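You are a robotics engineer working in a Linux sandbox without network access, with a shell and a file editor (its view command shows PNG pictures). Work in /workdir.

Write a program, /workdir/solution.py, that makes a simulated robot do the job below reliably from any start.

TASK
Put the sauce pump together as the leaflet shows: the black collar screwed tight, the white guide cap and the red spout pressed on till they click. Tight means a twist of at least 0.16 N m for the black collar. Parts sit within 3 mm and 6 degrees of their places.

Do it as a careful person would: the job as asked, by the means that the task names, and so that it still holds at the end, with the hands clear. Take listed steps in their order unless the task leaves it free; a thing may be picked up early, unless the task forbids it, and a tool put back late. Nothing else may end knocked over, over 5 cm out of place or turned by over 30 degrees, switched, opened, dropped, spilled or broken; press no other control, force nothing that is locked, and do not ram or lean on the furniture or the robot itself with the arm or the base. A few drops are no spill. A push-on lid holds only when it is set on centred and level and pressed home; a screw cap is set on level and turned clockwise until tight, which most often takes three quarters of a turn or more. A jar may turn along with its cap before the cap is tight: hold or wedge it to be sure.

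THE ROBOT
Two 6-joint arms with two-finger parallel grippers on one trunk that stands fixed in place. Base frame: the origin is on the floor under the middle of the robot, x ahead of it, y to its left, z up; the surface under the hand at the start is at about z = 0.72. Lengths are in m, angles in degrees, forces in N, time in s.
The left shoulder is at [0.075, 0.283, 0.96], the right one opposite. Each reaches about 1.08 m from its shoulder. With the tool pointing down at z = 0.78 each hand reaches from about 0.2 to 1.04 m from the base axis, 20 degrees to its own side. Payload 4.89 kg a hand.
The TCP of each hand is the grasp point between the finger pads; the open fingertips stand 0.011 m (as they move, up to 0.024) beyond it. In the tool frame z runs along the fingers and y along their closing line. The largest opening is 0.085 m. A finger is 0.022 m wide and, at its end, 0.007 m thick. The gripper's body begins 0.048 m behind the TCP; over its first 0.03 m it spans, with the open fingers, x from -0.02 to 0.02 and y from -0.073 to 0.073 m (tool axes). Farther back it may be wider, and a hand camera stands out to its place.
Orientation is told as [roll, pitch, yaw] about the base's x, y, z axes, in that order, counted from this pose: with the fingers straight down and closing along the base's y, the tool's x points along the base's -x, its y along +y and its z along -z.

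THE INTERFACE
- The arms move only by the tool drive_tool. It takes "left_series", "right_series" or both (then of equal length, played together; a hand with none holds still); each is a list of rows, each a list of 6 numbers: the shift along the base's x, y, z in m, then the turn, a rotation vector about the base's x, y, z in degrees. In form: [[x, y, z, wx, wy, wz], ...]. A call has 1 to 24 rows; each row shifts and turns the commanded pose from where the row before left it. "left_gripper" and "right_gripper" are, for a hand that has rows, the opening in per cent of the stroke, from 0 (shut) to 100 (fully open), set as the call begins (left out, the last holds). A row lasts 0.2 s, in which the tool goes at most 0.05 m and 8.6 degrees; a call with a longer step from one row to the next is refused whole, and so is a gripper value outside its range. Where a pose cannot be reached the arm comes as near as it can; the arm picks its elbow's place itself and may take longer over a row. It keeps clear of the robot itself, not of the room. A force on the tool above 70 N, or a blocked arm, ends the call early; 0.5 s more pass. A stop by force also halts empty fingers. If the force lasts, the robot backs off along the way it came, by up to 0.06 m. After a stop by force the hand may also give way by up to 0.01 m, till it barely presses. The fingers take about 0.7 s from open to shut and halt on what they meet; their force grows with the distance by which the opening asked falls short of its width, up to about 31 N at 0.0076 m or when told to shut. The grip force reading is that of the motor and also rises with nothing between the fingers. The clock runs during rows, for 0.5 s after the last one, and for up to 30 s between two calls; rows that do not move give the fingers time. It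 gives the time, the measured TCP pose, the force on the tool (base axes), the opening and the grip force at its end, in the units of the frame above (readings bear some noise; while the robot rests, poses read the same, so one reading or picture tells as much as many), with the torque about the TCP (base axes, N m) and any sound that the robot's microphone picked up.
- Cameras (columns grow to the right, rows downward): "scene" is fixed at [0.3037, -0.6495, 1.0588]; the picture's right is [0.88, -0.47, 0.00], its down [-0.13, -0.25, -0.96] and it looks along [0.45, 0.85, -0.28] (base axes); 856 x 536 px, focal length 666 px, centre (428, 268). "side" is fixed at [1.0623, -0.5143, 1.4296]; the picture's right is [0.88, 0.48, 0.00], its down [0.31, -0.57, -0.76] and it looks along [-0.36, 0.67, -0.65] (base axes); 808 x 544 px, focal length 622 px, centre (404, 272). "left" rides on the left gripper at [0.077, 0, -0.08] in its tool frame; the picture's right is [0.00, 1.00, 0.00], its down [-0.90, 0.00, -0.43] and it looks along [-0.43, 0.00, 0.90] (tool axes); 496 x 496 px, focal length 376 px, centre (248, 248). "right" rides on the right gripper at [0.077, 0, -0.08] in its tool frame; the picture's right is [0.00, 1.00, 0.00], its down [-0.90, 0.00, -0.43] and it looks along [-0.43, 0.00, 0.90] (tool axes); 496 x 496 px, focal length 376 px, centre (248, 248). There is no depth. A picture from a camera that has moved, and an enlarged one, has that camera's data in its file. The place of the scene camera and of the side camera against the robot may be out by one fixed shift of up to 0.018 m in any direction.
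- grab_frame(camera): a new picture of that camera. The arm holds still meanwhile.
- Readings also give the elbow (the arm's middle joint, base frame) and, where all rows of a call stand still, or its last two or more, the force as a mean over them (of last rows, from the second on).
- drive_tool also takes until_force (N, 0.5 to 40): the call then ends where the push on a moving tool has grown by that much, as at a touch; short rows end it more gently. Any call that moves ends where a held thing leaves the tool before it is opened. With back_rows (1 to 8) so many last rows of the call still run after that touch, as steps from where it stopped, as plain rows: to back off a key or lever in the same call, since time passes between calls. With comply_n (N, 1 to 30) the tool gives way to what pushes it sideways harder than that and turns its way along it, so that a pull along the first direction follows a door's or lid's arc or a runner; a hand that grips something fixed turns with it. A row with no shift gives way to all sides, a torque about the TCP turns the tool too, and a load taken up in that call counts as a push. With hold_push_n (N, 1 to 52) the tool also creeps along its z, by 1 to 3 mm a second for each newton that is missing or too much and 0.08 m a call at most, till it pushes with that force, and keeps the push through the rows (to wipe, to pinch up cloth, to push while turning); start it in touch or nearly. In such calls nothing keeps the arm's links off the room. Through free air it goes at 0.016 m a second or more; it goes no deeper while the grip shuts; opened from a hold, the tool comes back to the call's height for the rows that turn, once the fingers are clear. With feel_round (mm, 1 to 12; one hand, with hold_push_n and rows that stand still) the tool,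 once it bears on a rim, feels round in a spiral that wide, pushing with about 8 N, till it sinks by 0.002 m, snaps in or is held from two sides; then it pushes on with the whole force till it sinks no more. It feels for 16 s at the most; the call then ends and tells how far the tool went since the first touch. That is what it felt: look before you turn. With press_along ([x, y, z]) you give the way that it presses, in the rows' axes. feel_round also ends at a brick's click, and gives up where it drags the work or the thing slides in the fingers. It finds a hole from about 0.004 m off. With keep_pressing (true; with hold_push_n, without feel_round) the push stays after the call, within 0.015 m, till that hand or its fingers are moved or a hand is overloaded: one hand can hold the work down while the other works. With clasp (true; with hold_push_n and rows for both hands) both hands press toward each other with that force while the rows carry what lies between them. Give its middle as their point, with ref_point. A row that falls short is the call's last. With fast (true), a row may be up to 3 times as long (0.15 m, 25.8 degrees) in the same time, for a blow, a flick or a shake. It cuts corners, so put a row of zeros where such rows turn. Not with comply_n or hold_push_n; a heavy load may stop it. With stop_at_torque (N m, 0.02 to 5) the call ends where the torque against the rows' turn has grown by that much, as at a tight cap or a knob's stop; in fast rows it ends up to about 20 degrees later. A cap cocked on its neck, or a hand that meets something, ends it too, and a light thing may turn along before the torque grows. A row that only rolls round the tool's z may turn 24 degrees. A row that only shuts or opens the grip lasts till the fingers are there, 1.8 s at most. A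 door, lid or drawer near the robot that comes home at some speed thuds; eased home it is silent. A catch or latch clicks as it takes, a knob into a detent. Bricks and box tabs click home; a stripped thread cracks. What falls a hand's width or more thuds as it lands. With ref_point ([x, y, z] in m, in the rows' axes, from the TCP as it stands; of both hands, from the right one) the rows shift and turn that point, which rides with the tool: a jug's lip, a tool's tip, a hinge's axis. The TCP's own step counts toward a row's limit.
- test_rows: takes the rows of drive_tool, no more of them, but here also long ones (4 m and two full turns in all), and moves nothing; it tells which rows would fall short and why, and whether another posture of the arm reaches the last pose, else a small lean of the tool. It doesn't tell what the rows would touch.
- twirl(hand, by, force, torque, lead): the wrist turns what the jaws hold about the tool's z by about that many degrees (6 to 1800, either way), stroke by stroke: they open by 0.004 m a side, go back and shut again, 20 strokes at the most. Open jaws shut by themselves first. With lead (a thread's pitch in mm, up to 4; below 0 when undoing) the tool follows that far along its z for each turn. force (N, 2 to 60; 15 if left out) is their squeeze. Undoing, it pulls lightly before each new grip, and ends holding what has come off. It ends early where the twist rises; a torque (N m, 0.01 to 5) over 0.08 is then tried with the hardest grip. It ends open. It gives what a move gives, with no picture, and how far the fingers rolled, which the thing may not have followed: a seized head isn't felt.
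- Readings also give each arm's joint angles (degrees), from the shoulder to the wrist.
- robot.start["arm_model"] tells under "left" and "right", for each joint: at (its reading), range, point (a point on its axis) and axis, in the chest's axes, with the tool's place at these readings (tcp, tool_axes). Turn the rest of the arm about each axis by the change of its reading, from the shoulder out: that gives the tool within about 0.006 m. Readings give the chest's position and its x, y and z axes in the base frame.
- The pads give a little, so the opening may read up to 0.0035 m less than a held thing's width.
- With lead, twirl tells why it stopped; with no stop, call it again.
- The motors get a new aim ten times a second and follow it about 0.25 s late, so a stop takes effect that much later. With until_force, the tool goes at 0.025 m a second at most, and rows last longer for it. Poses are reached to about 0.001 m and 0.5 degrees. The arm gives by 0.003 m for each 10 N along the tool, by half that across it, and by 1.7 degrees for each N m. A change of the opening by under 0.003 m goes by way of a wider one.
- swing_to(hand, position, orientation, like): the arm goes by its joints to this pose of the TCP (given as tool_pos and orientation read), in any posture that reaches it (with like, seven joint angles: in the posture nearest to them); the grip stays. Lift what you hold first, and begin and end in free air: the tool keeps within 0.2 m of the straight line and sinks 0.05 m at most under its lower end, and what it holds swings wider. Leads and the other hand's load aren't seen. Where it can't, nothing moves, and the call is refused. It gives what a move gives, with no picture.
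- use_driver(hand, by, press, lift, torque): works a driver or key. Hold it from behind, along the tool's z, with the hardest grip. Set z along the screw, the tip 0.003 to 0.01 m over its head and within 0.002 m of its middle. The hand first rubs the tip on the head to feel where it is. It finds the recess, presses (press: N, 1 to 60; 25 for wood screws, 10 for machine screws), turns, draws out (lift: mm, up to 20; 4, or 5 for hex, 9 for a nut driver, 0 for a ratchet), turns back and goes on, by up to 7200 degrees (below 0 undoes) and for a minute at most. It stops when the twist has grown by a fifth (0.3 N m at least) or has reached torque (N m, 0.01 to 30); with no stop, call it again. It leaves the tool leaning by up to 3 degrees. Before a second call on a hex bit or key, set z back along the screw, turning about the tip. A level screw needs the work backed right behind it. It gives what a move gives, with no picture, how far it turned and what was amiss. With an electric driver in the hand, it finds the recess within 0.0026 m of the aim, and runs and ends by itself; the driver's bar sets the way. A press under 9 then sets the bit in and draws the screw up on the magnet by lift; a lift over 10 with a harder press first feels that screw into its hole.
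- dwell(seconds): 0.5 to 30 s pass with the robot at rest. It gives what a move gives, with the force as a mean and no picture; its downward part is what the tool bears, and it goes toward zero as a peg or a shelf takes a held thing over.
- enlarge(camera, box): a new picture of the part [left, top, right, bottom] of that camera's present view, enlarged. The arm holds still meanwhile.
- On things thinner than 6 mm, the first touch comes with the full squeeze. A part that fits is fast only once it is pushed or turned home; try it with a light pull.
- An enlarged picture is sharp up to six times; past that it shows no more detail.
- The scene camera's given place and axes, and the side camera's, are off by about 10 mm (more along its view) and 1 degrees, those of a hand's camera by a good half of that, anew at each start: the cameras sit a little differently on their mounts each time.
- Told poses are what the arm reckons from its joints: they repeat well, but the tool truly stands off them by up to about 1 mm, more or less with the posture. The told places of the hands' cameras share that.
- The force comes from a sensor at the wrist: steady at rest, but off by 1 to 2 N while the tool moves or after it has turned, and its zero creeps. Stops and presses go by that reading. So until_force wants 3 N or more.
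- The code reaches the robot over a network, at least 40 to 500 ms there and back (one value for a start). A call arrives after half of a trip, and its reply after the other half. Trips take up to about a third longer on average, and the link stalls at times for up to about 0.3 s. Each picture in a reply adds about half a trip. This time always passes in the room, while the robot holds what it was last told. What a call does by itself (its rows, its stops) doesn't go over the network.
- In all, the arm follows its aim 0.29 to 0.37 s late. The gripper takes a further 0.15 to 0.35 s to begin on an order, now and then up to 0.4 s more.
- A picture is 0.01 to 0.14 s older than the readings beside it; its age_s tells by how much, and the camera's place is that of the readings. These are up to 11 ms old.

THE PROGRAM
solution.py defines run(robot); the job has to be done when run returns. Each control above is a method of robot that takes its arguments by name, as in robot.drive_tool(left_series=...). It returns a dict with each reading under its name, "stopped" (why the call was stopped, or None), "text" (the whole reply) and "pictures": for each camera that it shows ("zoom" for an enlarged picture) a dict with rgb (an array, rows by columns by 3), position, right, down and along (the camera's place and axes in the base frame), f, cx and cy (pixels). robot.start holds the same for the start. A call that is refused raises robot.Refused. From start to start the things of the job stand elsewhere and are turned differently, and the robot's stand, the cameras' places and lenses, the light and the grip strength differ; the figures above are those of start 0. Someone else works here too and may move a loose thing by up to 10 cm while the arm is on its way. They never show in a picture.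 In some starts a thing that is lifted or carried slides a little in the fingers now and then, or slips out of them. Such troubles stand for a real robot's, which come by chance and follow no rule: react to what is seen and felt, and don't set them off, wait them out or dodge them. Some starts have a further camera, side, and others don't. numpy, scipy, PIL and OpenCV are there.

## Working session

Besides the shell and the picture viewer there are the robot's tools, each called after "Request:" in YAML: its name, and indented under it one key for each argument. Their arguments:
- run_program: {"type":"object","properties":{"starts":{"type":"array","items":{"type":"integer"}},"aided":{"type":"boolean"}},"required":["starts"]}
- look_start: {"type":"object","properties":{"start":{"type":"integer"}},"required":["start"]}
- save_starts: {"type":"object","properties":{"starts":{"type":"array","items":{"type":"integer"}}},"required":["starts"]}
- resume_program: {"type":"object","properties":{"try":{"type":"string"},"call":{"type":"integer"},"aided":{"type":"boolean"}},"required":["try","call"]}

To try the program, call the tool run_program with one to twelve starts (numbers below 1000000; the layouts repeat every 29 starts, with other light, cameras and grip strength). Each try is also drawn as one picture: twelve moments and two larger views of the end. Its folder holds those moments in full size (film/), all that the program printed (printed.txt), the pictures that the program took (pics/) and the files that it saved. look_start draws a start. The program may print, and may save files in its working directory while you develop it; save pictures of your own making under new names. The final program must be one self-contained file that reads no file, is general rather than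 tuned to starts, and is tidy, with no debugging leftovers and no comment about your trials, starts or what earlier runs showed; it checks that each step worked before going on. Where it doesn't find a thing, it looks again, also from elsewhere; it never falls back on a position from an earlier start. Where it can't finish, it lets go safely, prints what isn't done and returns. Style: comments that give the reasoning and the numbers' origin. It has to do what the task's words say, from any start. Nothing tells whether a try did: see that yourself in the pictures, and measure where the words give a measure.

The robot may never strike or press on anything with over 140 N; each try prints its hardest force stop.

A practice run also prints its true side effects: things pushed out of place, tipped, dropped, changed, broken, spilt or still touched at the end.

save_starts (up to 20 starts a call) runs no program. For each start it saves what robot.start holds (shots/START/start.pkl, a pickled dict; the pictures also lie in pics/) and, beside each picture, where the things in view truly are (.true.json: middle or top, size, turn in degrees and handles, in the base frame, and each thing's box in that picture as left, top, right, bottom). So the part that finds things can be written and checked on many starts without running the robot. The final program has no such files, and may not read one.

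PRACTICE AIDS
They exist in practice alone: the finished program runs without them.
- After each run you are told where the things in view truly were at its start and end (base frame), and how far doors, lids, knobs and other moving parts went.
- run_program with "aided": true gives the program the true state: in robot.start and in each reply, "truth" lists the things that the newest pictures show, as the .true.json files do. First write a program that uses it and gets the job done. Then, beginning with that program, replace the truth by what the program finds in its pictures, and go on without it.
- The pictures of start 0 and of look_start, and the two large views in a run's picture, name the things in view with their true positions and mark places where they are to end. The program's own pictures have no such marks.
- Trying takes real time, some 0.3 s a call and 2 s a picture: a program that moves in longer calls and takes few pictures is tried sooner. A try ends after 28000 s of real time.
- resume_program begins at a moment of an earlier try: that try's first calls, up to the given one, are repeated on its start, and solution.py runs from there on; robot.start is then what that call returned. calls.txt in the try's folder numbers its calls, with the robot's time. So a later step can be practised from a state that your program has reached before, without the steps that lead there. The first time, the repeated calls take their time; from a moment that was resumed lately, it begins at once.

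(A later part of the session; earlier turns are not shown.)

```bash
cd /workdir; cat src/e_arm.py src/f_plan.py
```

```text
# ---------------------------------------------------------------- one arm

class Trouble(Exception):
    """Something did not go as it should; the step is begun again after a new look."""


class NoWay(Trouble):
    """An arm cannot get to a pose; nothing has moved."""


class Unseen(Trouble):
    """A picture does not show a thing where it should be."""


def fingertip(opening):
    """How far the fingertips stand beyond the TCP: they swing on 57.5 mm links, from 11 mm to 24 mm."""
    return np.sqrt(0.0575 ** 2 - (opening / 2 - 0.0057) ** 2) - 0.0327


def fingers(opening):
    """The fingers as they stand in the hand camera's way: (shape, pose in the tool frame) each."""
    w, tip = opening / 2, fingertip(opening)
    finger = Shape([Box((-x, w + y0, tip - z0), (x, w + y1, tip - z1))
                    for x, y0, y1, z0, z1 in ((0.0095, 0.002, 0.006, 0.0015, 0.04), (0.008, 0.005, 0.013, 0.012, 0.04),
                                              (0.012, 0.003, 0.032, 0.035, 0.08))])
    return [(finger, frame(turn(UP, angle))) for angle in (0, 180)]


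def hand_balls(opening, closing=None):
    """The hand as balls (x, y, z, radius) in the tool frame, with what it sweeps in closing."""
    closing = opening if closing is None else closing
    w, tip = opening / 2, fingertip(closing)
    half = [(x, y, tip - back, 0) for x in (-0.011, -0.004, 0.004, 0.011)
            for y in (closing / 2 + 0.002, w + 0.007) for back in (0, 0.006, 0.013, 0.022, 0.034)]
    half += [(x, w + 0.002, tip, 0) for x in (-0.011, 0, 0.011)]
    for s in (-1, 1):
        half += [(s * 0.003, w + 0.008, tip - 0.018, 0.005), (s * 0.002, w + 0.009, tip - 0.03, 0.007),
                 (s * 0.01, w + 0.008, tip - 0.045, 0.008), (s * 0.004, w + 0.024, tip - 0.051, 0.01),
                 (s * 0.006, 0.051 + 0.2 * w, -0.07, 0.014)]
    half += [(0, 0.015, -0.068, 0.02), (0, 0.035, -0.08, 0.02)]
    body = [(0, 0, -0.115, 0.043), (0, 0, -0.15, 0.045), (0, 0, -0.19, 0.05), (0, 0, -0.24, 0.06),
            (0.05, 0, -0.115, 0.025), (0.08, 0, -0.09, 0.027)]
    return np.vstack([half, np.multiply(half, (1, -1, 1, 1)), body])


def placed(poses, balls):
    """Balls given in the tool frame, at each of these tool poses."""
    centres = balls[:, :3] @ np.swapaxes(poses[..., :3, :3], -1, -2) + poses[..., None, :3, 3]
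    return np.concatenate([centres, np.broadcast_to(balls[:, 3:], centres.shape[:-1] + (1,))], -1)


def between(a, b, share):
    row = difference(a, b) * share
    return frame(Rotation.from_rotvec(row[3:], degrees=True).as_matrix() @ a[:3, :3], a[:3, 3] + row[:3])


def straight(a, b, step=0.045):
    """Poses from a (left out) to b, a row apart: at most this step and 8 degrees."""
    row = difference(a, b)
    count = int(np.ceil(max(np.linalg.norm(row[:3]) / step, np.linalg.norm(row[3:]) / 8, 0.1)))
    return [between(a, b, share) for share in np.arange(1, count + 1) / count]


class Arm:
    def __init__(self, robot, hand):
        self.robot, self.hand = robot, hand
        self.kinematics = Kinematics(robot.start, hand)
        self.mount, self.mount_share = MOUNT, 0.0
        self.load = None        # the name of the part in the fingers
        self.held = None        # and its pose in the tool frame
        self.heard = ""         # the sounds since this was last cleared
        self.note(robot.start)
        self.aim = self.pose    # the commanded pose

    def note(self, reply):
        def read(key):
            return np.array(reply[f"{self.hand}_{key}"])

        axes = Rotation.from_euler("xyz", read("orientation"), degrees=True).as_matrix() @ TOOL_DOWN
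        self.pose = frame(axes, read("tool_pos"))
        self.joints = read("joint angles")[Kinematics.JOINTS]
        self.opening, self.force, self.torque = float(read("opening")), read("ft_force"), read("torque")
        self.heard += str(reply.get("heard") or "")
        return reply

    def call(self, control, **arguments):
        try:
            return self.note(getattr(self.robot, control)(**arguments))
        except self.robot.Refused as refusal:
            self.aim = self.pose
            raise Trouble(f"{control} was refused: {refusal}") from refusal

    def follow(self, poses, opening=None, **options):
        """Goes through poses a row apart. Tells whether a stop that the options ask for came; other stops are trouble."""
        if opening is not None:
            options[f"{self.hand}_gripper"] = float(np.clip(opening / 0.085, 0, 1) * 100)
        for first in range(0, len(poses), 24):
            way = [self.aim] + poses[first:first + 24]
            options[f"{self.hand}_series"] = [difference(a, b).tolist() for a, b in zip(way, way[1:])]
            stopped = self.call("drive_tool", **options)["stopped"]
            # Rows count from the commanded pose, about which the joints stick and slip by half a
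            # millimetre. Taking over only a fifth of each miss keeps that scatter out of the next move.
            miss = difference(way[-1], self.pose)
            lost = stopped or np.linalg.norm(miss[:3]) > 0.002 or np.linalg.norm(miss[3:]) > 0.5
            self.aim = self.pose if lost else between(way[-1], self.pose, 0.2)
            if self.load and self.opening < STEPS[self.load].width - 0.005:
                name, self.load = self.load, None
                raise Trouble(f"the {name} slipped out of the fingers")
            if stopped and "as was asked" in stopped:
                return True
            if stopped:
                raise Trouble(f"the {self.hand} hand stopped: {stopped}")
        return False

    def move(self, goal, step=0.045, **options):
        return self.follow(straight(self.aim, goal, step), **options)

    def lift(self, way, step=0.015):
        self.move(shifted(self.aim, UP * way), step)

    def touch(self, goal, force=5, step=0.005, opening=None):
        """Goes slowly to the goal, and tells whether it met something on the way."""
        return self.move(goal, step, until_force=force, opening=opening)

    def open_to(self, opening):
        self.follow([self.aim], opening)

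    def release(self, opening):
        self.load = None
        self.open_to(opening)

    def twirl(self, degrees):
        """Screws the held collar; tells how far the fingers rolled and whether it got tight. It ends open."""
        self.load = None
        reply = self.call("twirl", hand=self.hand, by=degrees, force=25, torque=TIGHT, lead=THREAD_PITCH)
        self.aim = self.pose
        return abs(reply.get("fingers rolled", 0)), "torque asked for" in (reply["stopped"] or "")

    def preview(self, tool):
        """The camera as it would stand with the tool at this pose."""
        load = [(SHAPES[self.load], self.held)] if self.load else []
        return Camera(tool, self.mount, fingers(self.opening) + load)

    def look(self, around=None, margin=0.012):
        """A view of the hand's camera: all of it, or enlarged around some points."""
        blockers = fingers(self.opening)
        if around is None:
            blockers += [(SHAPES[self.load], self.held)] if self.load else []
            return View(self.robot.grab_frame(camera=self.hand)["pictures"][self.hand], self.mount, blockers)
        p = apply(inverse(self.pose @ self.mount), around)
        depth = np.maximum(p[:, 2:], 0.03)
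        uv = np.clip(PICTURE / 2 + FOCAL * p[:, :2] / depth, 0, PICTURE)
        # An enlarged picture is sharp down to a sixth of the whole.
        side = int(np.clip(np.ptp(uv, axis=0).max() + 2 * FOCAL * margin / depth.mean(), PICTURE / 6 + 1, PICTURE))
        left, top = (int(x) for x in np.clip((uv.max(0) + uv.min(0) - side) / 2, 0, PICTURE - side))
        reply = self.robot.enlarge(camera=self.hand, box=[left, top, left + side, top + side])
        return View(reply["pictures"]["zoom"], self.mount, blockers)

    def calibrate(self):
        """Finds the camera's true place on the hand from the wide open fingers; keeps the surest result."""
        half = PICTURE // 2
        mount, share = measure_mount([self.robot.enlarge(camera=self.hand, box=[left, half, left + half, PICTURE])
                                      ["pictures"]["zoom"] for left in (0, half)])
        if share > self.mount_share:
            self.mount, self.mount_share = mount, share

    def facing(self, position, lean=0, roll=0):
        """The tool pose at this position that leans away from the shoulder, with the camera rolled from that side."""
        outward = turn(UP, bearing(np.array(position) - self.kinematics.base))
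        return frame(outward @ turn([0, 1, 0], -lean) @ turn(UP, roll) @ TOOL_DOWN, position)

    def joint_points(self, joints):
        """Where the shoulder, the elbow and the wrist's joints are (n by 5 by 3)."""
        moved = self.kinematics.link_poses(joints)[:, 1:]
        return np.einsum("njab,jb->nja", moved[..., :3, :3], self.kinematics.points[1:]) + moved[..., :3, 3]

    def balls(self, poses, joints, hand):
        """The hand's balls at these tool poses, with more for the wrist and the forearm."""
        p = self.joint_points(joints)
        centres = np.stack([p[:, 2], p[:, 3], 0.25 * p[:, 1] + 0.75 * p[:, 2], 0.5 * p[:, 1] + 0.5 * p[:, 2]], 1)
        return np.concatenate([placed(poses, hand), np.dstack([centres, np.full(centres.shape[:2], 0.065)])], 1)

    def body(self, pose):
        """The arm with its tool at this pose, as a shape in the base frame for the other arm to keep clear of."""
        p = list(self.joint_points(self.kinematics.solve(pose))[0]) + [apply(pose, (0, 0, -0.01))]
        return Shape([Tube(0.08, -0.03, np.linalg.norm(b - a) + 0.03, at=frame(align(UP, b - a), a))
                      for a, b in zip(p, p[1:])] + [Tube(0.11, -0.13, -0.05, at=pose)])


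# ---------------------------------------------------------------- planning

TRUNK = (Shape([Box((-0.3, -0.3, 0), (0.17, 0.3, 1.05))]), np.eye(4))
OVER_PARTS = TABLE + 0.15       # the tallest loose part, the barrel on a board, reaches 0.134
ROOM = 0.015                    # how far the arm keeps from things in passing
HOVER = 0.06                    # how far back from a part the hand stands to look at it
TURNS = np.arange(0, 360, 15)


def clearance(balls, things):
    """The least gap between each set of balls (... by n by 4) and the table or the things, (shape, pose) each."""
    centres, radii = balls[..., :3], balls[..., 3]
    gaps = centres[..., 2] - TABLE - radii
    for shape, pose in things:
        near = np.linalg.norm(centres - apply(pose, shape.middle), axis=-1) - radii < shape.extent + 0.03
        if near.any():
            gaps[near] = np.minimum(gaps[near], shape.distance(apply(inverse(pose), centres[near])) - radii[near])
    return gaps.min(-1)


def load_balls(name, held):
    """A held part as balls in the tool frame."""
    shape = SHAPES[name]
    step = max(0.006, shape.extent / 8)
    points = shape.middle + lattice(step, *np.ptp(shape.corners, axis=0) / 2)
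    points = np.vstack([points[shape.distance(points) < step / 2], shape.corners])
    return np.c_[apply(held, points), np.zeros(len(points))]


def route(arm, goal, things, opening):
    """Poses from where the arm is to the goal: up, across by its joints, and down, clear of the things."""
    kinematics = arm.kinematics
    hand = hand_balls(max(opening, arm.opening), min(opening, arm.opening))
    if arm.load:
        hand = np.vstack([hand, load_balls(arm.load, arm.held)])

    def lowest(poses):
        balls = placed(poses, hand)
        return (balls[..., 2] - balls[..., 3]).min(-1)

    def gaps_along(stations):
        """The clearance every 12 mm of the way; none at all if the arm cannot go it."""
        poses = np.array(stations[:1] + [pose for a, b in zip(stations, stations[1:]) for pose in straight(a, b, 0.012)])
        joints = kinematics.solve(poses)
        if kinematics.margin(joints[1:]).min() < 0 or np.abs(np.diff(joints, axis=0)).max() > 30:
            return np.array([0, -np.inf])
        return clearance(arm.balls(poses, np.nan_to_num(joints), hand), things)

    def raised(pose, level):
        """The end of the roomiest way up to this level: it slants near tall things and at the end of the reach."""
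        rise, best = max(0.001, level - lowest(pose)), (np.inf, None)
        for slant, angle in [(0, 0)] + [(slant, angle) for slant in (0.2, 0.5, 1) for angle in range(0, 360, 45)]:
            if best[0] > slant / 5:
                end = shifted(pose, rise * (UP + slant * heading(angle)))
                gaps = gaps_along([pose, end])
                cost = slant / 5 + np.sum((np.maximum(ROOM - gaps[1:], 0) / ROOM) ** 2)
                if gaps.min() > min(gaps[0] - 0.0015, 0.003) and gaps[-1] > ROOM and cost < best[0]:
                    best = cost, end
        return best[1]

    gaps = gaps_along([arm.pose, goal])
    if np.linalg.norm(difference(arm.pose, goal)[:3]) < 0.15 and gaps.min() > min(gaps[0] - 0.002, gaps[-1] - 0.002, ROOM):
        return straight(arm.pose, goal)
    for level in OVER_PARTS + np.arange(0, 0.3, 0.03):
        a, b = raised(arm.pose, level), raised(goal, level)
        if a is not None and b is not None:
            fine = kinematics.forward(np.linspace(*kinematics.solve([a, b]), 200))
            rows = np.array([difference(p, q) for p, q in zip(fine, fine[1:])])
            used = np.cumsum(np.maximum(np.linalg.norm(rows[:, :3], axis=1) / 0.04, np.linalg.norm(rows[:, 3:], axis=1) / 7.2))
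            across = [a] + list(fine[1:-1][np.diff(np.floor(used)) > 0]) + [b]
            if lowest(fine).min() > OVER_PARTS - 0.01 and gaps_along(across).min() > ROOM:
                stations = [arm.pose] + across + [goal]
                return [pose for p, q in zip(stations, stations[1:]) for pose in straight(p, q)]
    raise NoWay(f"the {arm.hand} arm has no free way")


def holds(name):
    """The ways to hold a part, best first: a cost, whether it serves for fitting, and the part's pose in the tool."""
    step, found = STEPS[name], []
    for height in step.grips:
        for lean in (0, -15, 15, -30, 30, -45, 45, -60, 60, -90, 90):
            for depth in (0.014, 0.01, 0.0075, 0.0055, 0.004) + (0.0025,) * (abs(lean) >= 30):
                # A leaning hand reaches a low part only with the lower corner of its pads.
                aside = np.sign(lean) * 1.5 * max(0, 0.0075 - depth)
                contact = frame(turn([0, 1, 0], lean) @ TOOL_DOWN, (aside, 0, fingertip(step.width) - depth))
                found.append((abs(lean) / 15 + 150 * (0.014 - depth), height == step.grips[0] and abs(lean) <= step.lean,
                              contact @ frame(origin=-UP * height)))
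    return sorted(found, key=lambda hold: hold[0])


def spun(pose, degrees):
    """The pose turned about its own z by each of these angles."""
    return np.array([pose @ frame(turn(UP, angle)) for angle in degrees])


def rate(arm, tools, shifts, hand, things):
    """The cost of each tool pose, infinite if it cannot be had, and its joints.

    shifts (n by k by 3) lead from the poses to others on the way there, which have to be free too."""
    poses = np.repeat(tools[:, None], shifts.shape[1] + 1, 1)
    poses[:, 1:, :3, 3] += shifts
    joints = arm.kinematics.solve(poses).reshape(len(tools), -1, 6)
    margin = arm.kinematics.margin(joints.reshape(-1, 6)).reshape(len(tools), -1).min(1)
    costs, able = np.full(len(tools), np.inf), margin > 3
    if able.any():
        balls = arm.balls(poses[able].reshape(-1, 4, 4), joints[able].reshape(-1, 6), hand)
        gaps = clearance(balls, things).reshape(able.sum(), -1)
        # The fingertips may end just over the surface; on the way there, 6 mm all round is ample.
        crowding = 600 * np.maximum(0.006 - gaps[:, 1:].min(1), 0)
        costs[able] = np.where(gaps.min(1) > 0.0012, crowding + np.maximum(20 - margin[able], 0) / 10, np.inf)
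    return costs, np.nan_to_num(joints[:, 0])


def rate_picks(arm, name, tools, pose, spare, things):
    """Rates tool poses for gripping a part, coming along the fingers with them this much wider than it."""
    width = STEPS[name].width
    hand = hand_balls(width + spare, width)
    shifts = -tools[:, None, :3, 2] * np.array([0.004, 0.015, 0.035, HOVER, 0])[:, None]
    shifts[:, -1] = UP * 0.02
    costs, joints = rate(arm, tools, shifts, hand, things)
    # The pads must meet nothing on the part that is wider than the place where they grip it.
    pad = np.c_[lattice(0.0022, 0.011, 0, 0.018) + (0, width / 2 + 0.002, fingertip(width) - 0.018), np.zeros(187)]
    if np.isfinite(costs).any():
        costs[clearance(placed(tools, np.vstack([hand, pad, pad * (1, -1, 1, 1)])), [(SHAPES[name], pose)]) < 0.0008] = np.inf
    return costs, joints


def rate_places(arm, name, tools, rise, things):
    """Rates tool poses for letting go of a part, coming straight down from this far above."""
    width = STEPS[name].width
    shifts = np.tile(np.outer([0.004, 0.02, rise / 2, rise], UP), (len(tools), 1, 1))
    return rate(arm, tools, shifts, hand_balls(width + 0.01, width), things)


def effort(a, b):
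    """The cost of going from one set of joints to another."""
    return np.abs(a - b).max(-1) / 240
```

```bash
cd /workdir; cat src/g_scene.py
```

```text
# ---------------------------------------------------------------- finding things

CELL = 0.004
CELLS = np.stack(np.meshgrid(np.arange(0.2, 1.3, CELL), np.arange(-0.55, 0.8, CELL), indexing="ij"), -1)

def coloured(name, *colours):
    return [(colour, solid) for colour, solid in zip(colours, SHAPES[name].solids) if colour]


# Which colour shows where on each thing, in the order of the search: large and gaudy things come
# first, and what has been found is left out of the pictures in which the rest is sought.
COLOURS = {
    "leaflet": coloured("leaflet", "print") + coloured("leaflet", "grey"),
    "parts board": coloured("parts board", "green"),
    "lid board": coloured("lid board", "green"),
    "pot": [("grey", Box((-0.058, -0.058, 0.1), (0.058, 0.058, 0.105))),
            ("dark", Box((0.07, -0.07, 0.004), (0.146, 0.07, 0.008)))],
    "lid": coloured("lid", "grey"),
    "spout": coloured("spout", "red", None, "red"),
    "cup": coloured("cup", "red"),
    "ring": coloured("ring", "yellow"),
    "piston": coloured("piston", "blue", "grey") + coloured("piston", "blue"),
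    "barrel": coloured("barrel", "pale"),
    "collar": coloured("collar", "dark"),
    "cap": coloured("cap", "pale"),
    "spring": coloured("spring", "grey"),
    "ball": coloured("ball", "grey"),
}
LYING = {"barrel": 0.018, "spring": 0.0117, "piston": 0.0125}       # how high their axes are when they lie


def paint(chart, points, value):
    """Fills the outline of these points, as seen from above, on a chart of the table."""
    cells = np.round((points[:, :2] - CELLS[0, 0]) / CELL).astype(np.int32)
    cv2.fillConvexPoly(chart, cv2.convexHull(np.ascontiguousarray(cells[:, ::-1])), value)


def height_map(things):
    """A chart of how high the things reach over the table."""
    tops = np.zeros(CELLS.shape[:2], np.float32)
    solids = [apply(pose, solid.corners()) for shape, pose in things for solid in shape.solids]
    for corners in sorted(solids, key=lambda corners: corners[:, 2].max()):
        paint(tops, corners, float(corners[:, 2].max() - TABLE))
    return tops


def colour_maps(views):
    """For the views of one camera: how much each pixel has of each colour, from 0 to 255."""
    def ramp(x, none, full):
        return np.clip((x - none) / (full - none), 0, 1)

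    logs = np.log(np.array([cv2.GaussianBlur(view.rgb, (0, 0), 0.8) for view in views], np.float32) + 8)
    logs[..., ::2] -= logs[..., 1:2]
    # The green of the boards takes out the camera's cast and gain. The limits lie midway between
    # the log ratios of red and of blue to green that the things have under neutral light.
    board_green = np.array([-0.35, 0, -0.16], np.float32)
    greens = logs[(logs[..., 0] < -0.2) & (logs[..., 2] < 0)]
    logs -= np.median(greens, 0) - board_green if len(greens) > 1000 else [0, np.median(logs[..., 1]), 0]
    maps = []
    for red, light, blue in np.moveaxis(logs, -1, 1):
        grey = ramp(np.hypot(red - 0.01, blue + 0.02), 0.2, 0.1)
        lines = cv2.blur(ramp(np.abs(cv2.Laplacian(light, -1)), 0.03, 0.1), (25, 25))
        shares = dict(print=ramp(lines, 0.02, 0.1) * cv2.blur(grey, (7, 7)), grey=grey, dark=grey * ramp(light, -0.15, -0.45), pale=grey * ramp(light, -0.45, -0.15),
                      red=ramp(red, 0.35, 0.55), yellow=ramp(-blue, 0.45, 0.6) * ramp(red, 0.5, 0.4),
                      blue=ramp(blue - red, 0.35, 0.5), green=ramp(np.hypot(red + 0.35, blue + 0.16), 0.22, 0.12),
                      wood=ramp(np.hypot(red - 0.16, blue + 0.3), 0.17, 0.1))
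        maps.append({colour: (255 * share).astype(np.uint8) for colour, share in shares.items()})
    return maps


def postures(name):
    """The ways in which a thing can rest on a level, each with the turns that make it look different."""
    if name not in STEPS:
        return [(frame(turn(UP, angle)), np.arange(0, 180, 5)) for angle in (0, 180)]
    found = [(np.eye(4), np.arange(0, STEPS[name].period or 1, 10))]
    if name in LYING:
        found.append((frame(turn([0, 1, 0], 90), (-SHAPES[name].middle[2], 0, LYING[name])), np.arange(0, 360, 10)))
    return found


def freedom_of(name):
    """How far off a first estimate of a loose part may be. It may lean on a board's edge."""
    tilt = 0 if name == "ball" else 9
    return [0.01, 0.01, 0.004, tilt, tilt, 5 if STEPS[name].period else 0]


def template(name, pose):
    """Points in a thing, which should show its colours, and beside it, which should not: (colour, weight, points)."""
    shape, random, found = SHAPES[name], np.random.default_rng(0), []
    for colour, solid in COLOURS[name]:
        corners = solid.corners()
        cloud = random.uniform(corners.min(0), corners.max(0), (20000, 3))
        inside = apply(pose, cloud[solid.distance(cloud) < 0.001][:3000])
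        beside = inside + random.uniform(-1, 1, inside.shape) * [1, 1, 0] * (0.012 + shape.extent / 10)
        beside = beside[~shape.hides(apply(inverse(pose), beside - UP), apply(inverse(pose), pose[:3, 3] + 99 * UP), 0.003)]
        found += [(colour, sign / len(COLOURS[name]), points) for sign, points in ((1, inside), (-1.5 if name == "ball" else -1, beside))]
    return found


class Search:
    """Finds things in views from above: their colours suggest places, their edges decide between them."""

    LAYER = 0.006

    def __init__(self, cameras):
        self.views = [view for views in cameras for view in views]
        self.colours = [maps for views in cameras if views for maps in colour_maps(views)]
        self.free = [np.full(view.rgb.shape[:2], 255, np.uint8) for view in self.views]
        self.known, self.charts = [], {}
        for view, free in zip(self.views, self.free):
            for shape, pose in view.blockers:
                self.cover(view, free, shape, pose, 14)
        # The table is the outline of the largest stretch of wood and boards.
        top = ndimage.binary_opening(self.chart("wood", 0) + self.chart("green", 0) > 45, iterations=2)
        labels = ndimage.label(ndimage.binary_dilation(top, iterations=4))[0] * top
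        self.table = np.zeros(top.shape, np.uint8)
        if top.any():
            paint(self.table, CELLS[labels == np.argmax(np.bincount(labels[top]))], 1)
        self.table = cv2.dilate(self.table, np.ones((7, 7)))

    @staticmethod
    def cover(view, free, shape, pose, border):
        for solid in shape.solids:
            hull = cv2.convexHull(np.clip(view.project(apply(pose, solid.corners())), -1e4, 1e4).astype(np.int32))
            cv2.fillConvexPoly(free, hull, 0)
            cv2.polylines(free, [hull], True, 0, border)

    def know(self, things):
        """Leaves these things out of the search from now on; only on the boards can others stand."""
        for shape, pose in things[len(self.known):]:
            if shape not in (SHAPES["parts board"], SHAPES["lid board"]):
                self.charts = {}
                for view, free in zip(self.views, self.free):
                    self.cover(view, free, shape, pose, 4)
        self.known = things

    def share(self, colour, sample):
        """The share of the views that see a colour at some places; sample(view, image) looks those up."""
        seen, free = (sum(sample(view, image).astype(np.float32) for view, image in zip(self.views, images))
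                      for images in ([maps[colour] & free for maps, free in zip(self.colours, self.free)], self.free))
        return seen / (free + 80)       # a place that hardly any view sees counts for little

    def chart(self, colour, layer):
        """That share in per cent, for each cell at this height over the table."""
        def from_above(view, image):
            lens = np.array([[view.f, 0, view.centre[0] - 0.5], [0, view.f, view.centre[1] - 0.5], [0, 0, 1]])
            return cv2.warpPerspective(image, lens @ inverse(view.pose)[:3] @ plane, CELLS.shape[1::-1],
                                       flags=cv2.INTER_NEAREST | cv2.WARP_INVERSE_MAP)

        if (colour, layer) not in self.charts:
            plane = np.array([[0, CELL, CELLS[0, 0, 0]], [CELL, 0, CELLS[0, 0, 1]],
                              [0, 0, TABLE + layer * self.LAYER], [0, 0, 1]])
            self.charts[colour, layer] = (100 * self.share(colour, from_above)).astype(np.int16)
        return self.charts[colour, layer]

    def votes(self, patches, pose):
        """For each cell, how well the colours suit a template that is shifted there from this pose."""
        score = np.zeros(CELLS.shape[:2], np.float32)
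        for colour, weight, points in patches:
            total, points = np.zeros(score.shape, np.int16), points[:int(70 * abs(weight))]
            for i, j, layer in np.round(apply(pose, points) / [CELL, CELL, self.LAYER]).astype(int):
                chart = self.chart(colour, layer)[max(i, 0):i if i < 0 else None, max(j, 0):j if j < 0 else None]
                total[max(-i, 0):max(-i, 0) + chart.shape[0], max(-j, 0):max(-j, 0) + chart.shape[1]] += chart
            score += total * np.float32(weight / len(points) / 100)
        return score

    def suggest(self, name, posture, turns, count):
        """The poses in this posture that the colours speak for most, and how much."""
        shape, patches, scores, poses = SHAPES[name], template(name, posture), [], []
        tops = height_map([(thing, pose) for thing, pose in self.known if thing.middle[2] < 0.02])
        for angle in turns:
            turned = frame(turn(UP, angle), UP * 0.004 * (name in STEPS))      # on the table or on a board
            score = self.votes(patches, turned) * self.table * (name in STEPS or tops == 0)
            for _ in range(count if len(turns) == 1 else 2):
                i, j = np.unravel_index(np.argmax(score), score.shape)
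                scores.append(float(score[i, j]))
                level = (min(tops[i, j], 0.012) - 0.004) * (name in STEPS)
                poses.append(shifted(turned @ posture, np.r_[CELLS[i, j], TABLE + level]))
                cv2.circle(score, (int(j), int(i)), int(shape.extent / CELL), 0, -1)
        marks = shape.middle + np.array([UP, [name not in STEPS or STEPS[name].period == 360, 0, 0]]) * shape.extent / 2
        places = np.array([apply(pose, marks).ravel() for pose in poses])
        return [(scores[k], poses[k]) for k in best_apart(scores, places, shape.extent, count)]

    def suits(self, name, pose):
        """From 0 to 1: how well the colours suit a thing at this pose."""
        return sum(weight * self.share(colour, lambda view, image: look_up(image, view.project(points))).mean()
                   for colour, weight, points in template(name, pose))

    def find(self, name, earlier, doubts):
        """The pose that a thing most likely has, or None. Each doubt is a place where a close look failed."""
        shape, fits = SHAPES[name], []
        freedom = freedom_of(name) if name in STEPS else [0.02, 0.02, 0, 0, 0, 5]

        def fit(pose):
            worth = [view.sees(apply(pose, shape.corners), self.known).mean() * view.scale(pose[:3, 3]) for view in self.views]
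            views = [self.views[k] for k in np.argsort(worth)[-6:] if worth[k]]
            for found, share in fit_widely(shape, pose, views, freedom, 0.006 + shape.extent / 10, self.known, 2):
                colour = self.suits(name, found)
                doubt = sum(np.linalg.norm(apply(found, shape.middle) - place) < 0.02 for place in doubts)
                if share > 0.28 and colour > 0.12:
                    fits.append((share + colour - 0.2 * doubt, found))

        if earlier is not None:
            fit(earlier)
            if fits and max(score for score, _ in fits) > 1.0:      # it plainly is where it was
                return max(fits, key=lambda found: found[0])[1]
        hints = [hint for posture, turns in postures(name) for hint in self.suggest(name, posture, turns, 4 if name in STEPS else 2)]
        for score, pose in hints:
            if score > max(score for score, _ in hints) - 0.2 - 0.1 * len(doubts):
                fit(pose)
        if fits and name not in STEPS:      # a large thing may lie farther from its hint than one fit reaches
            fit(max(fits, key=lambda found: found[0])[1])
        return max(fits, key=lambda found: found[0])[1] if fits else None
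```

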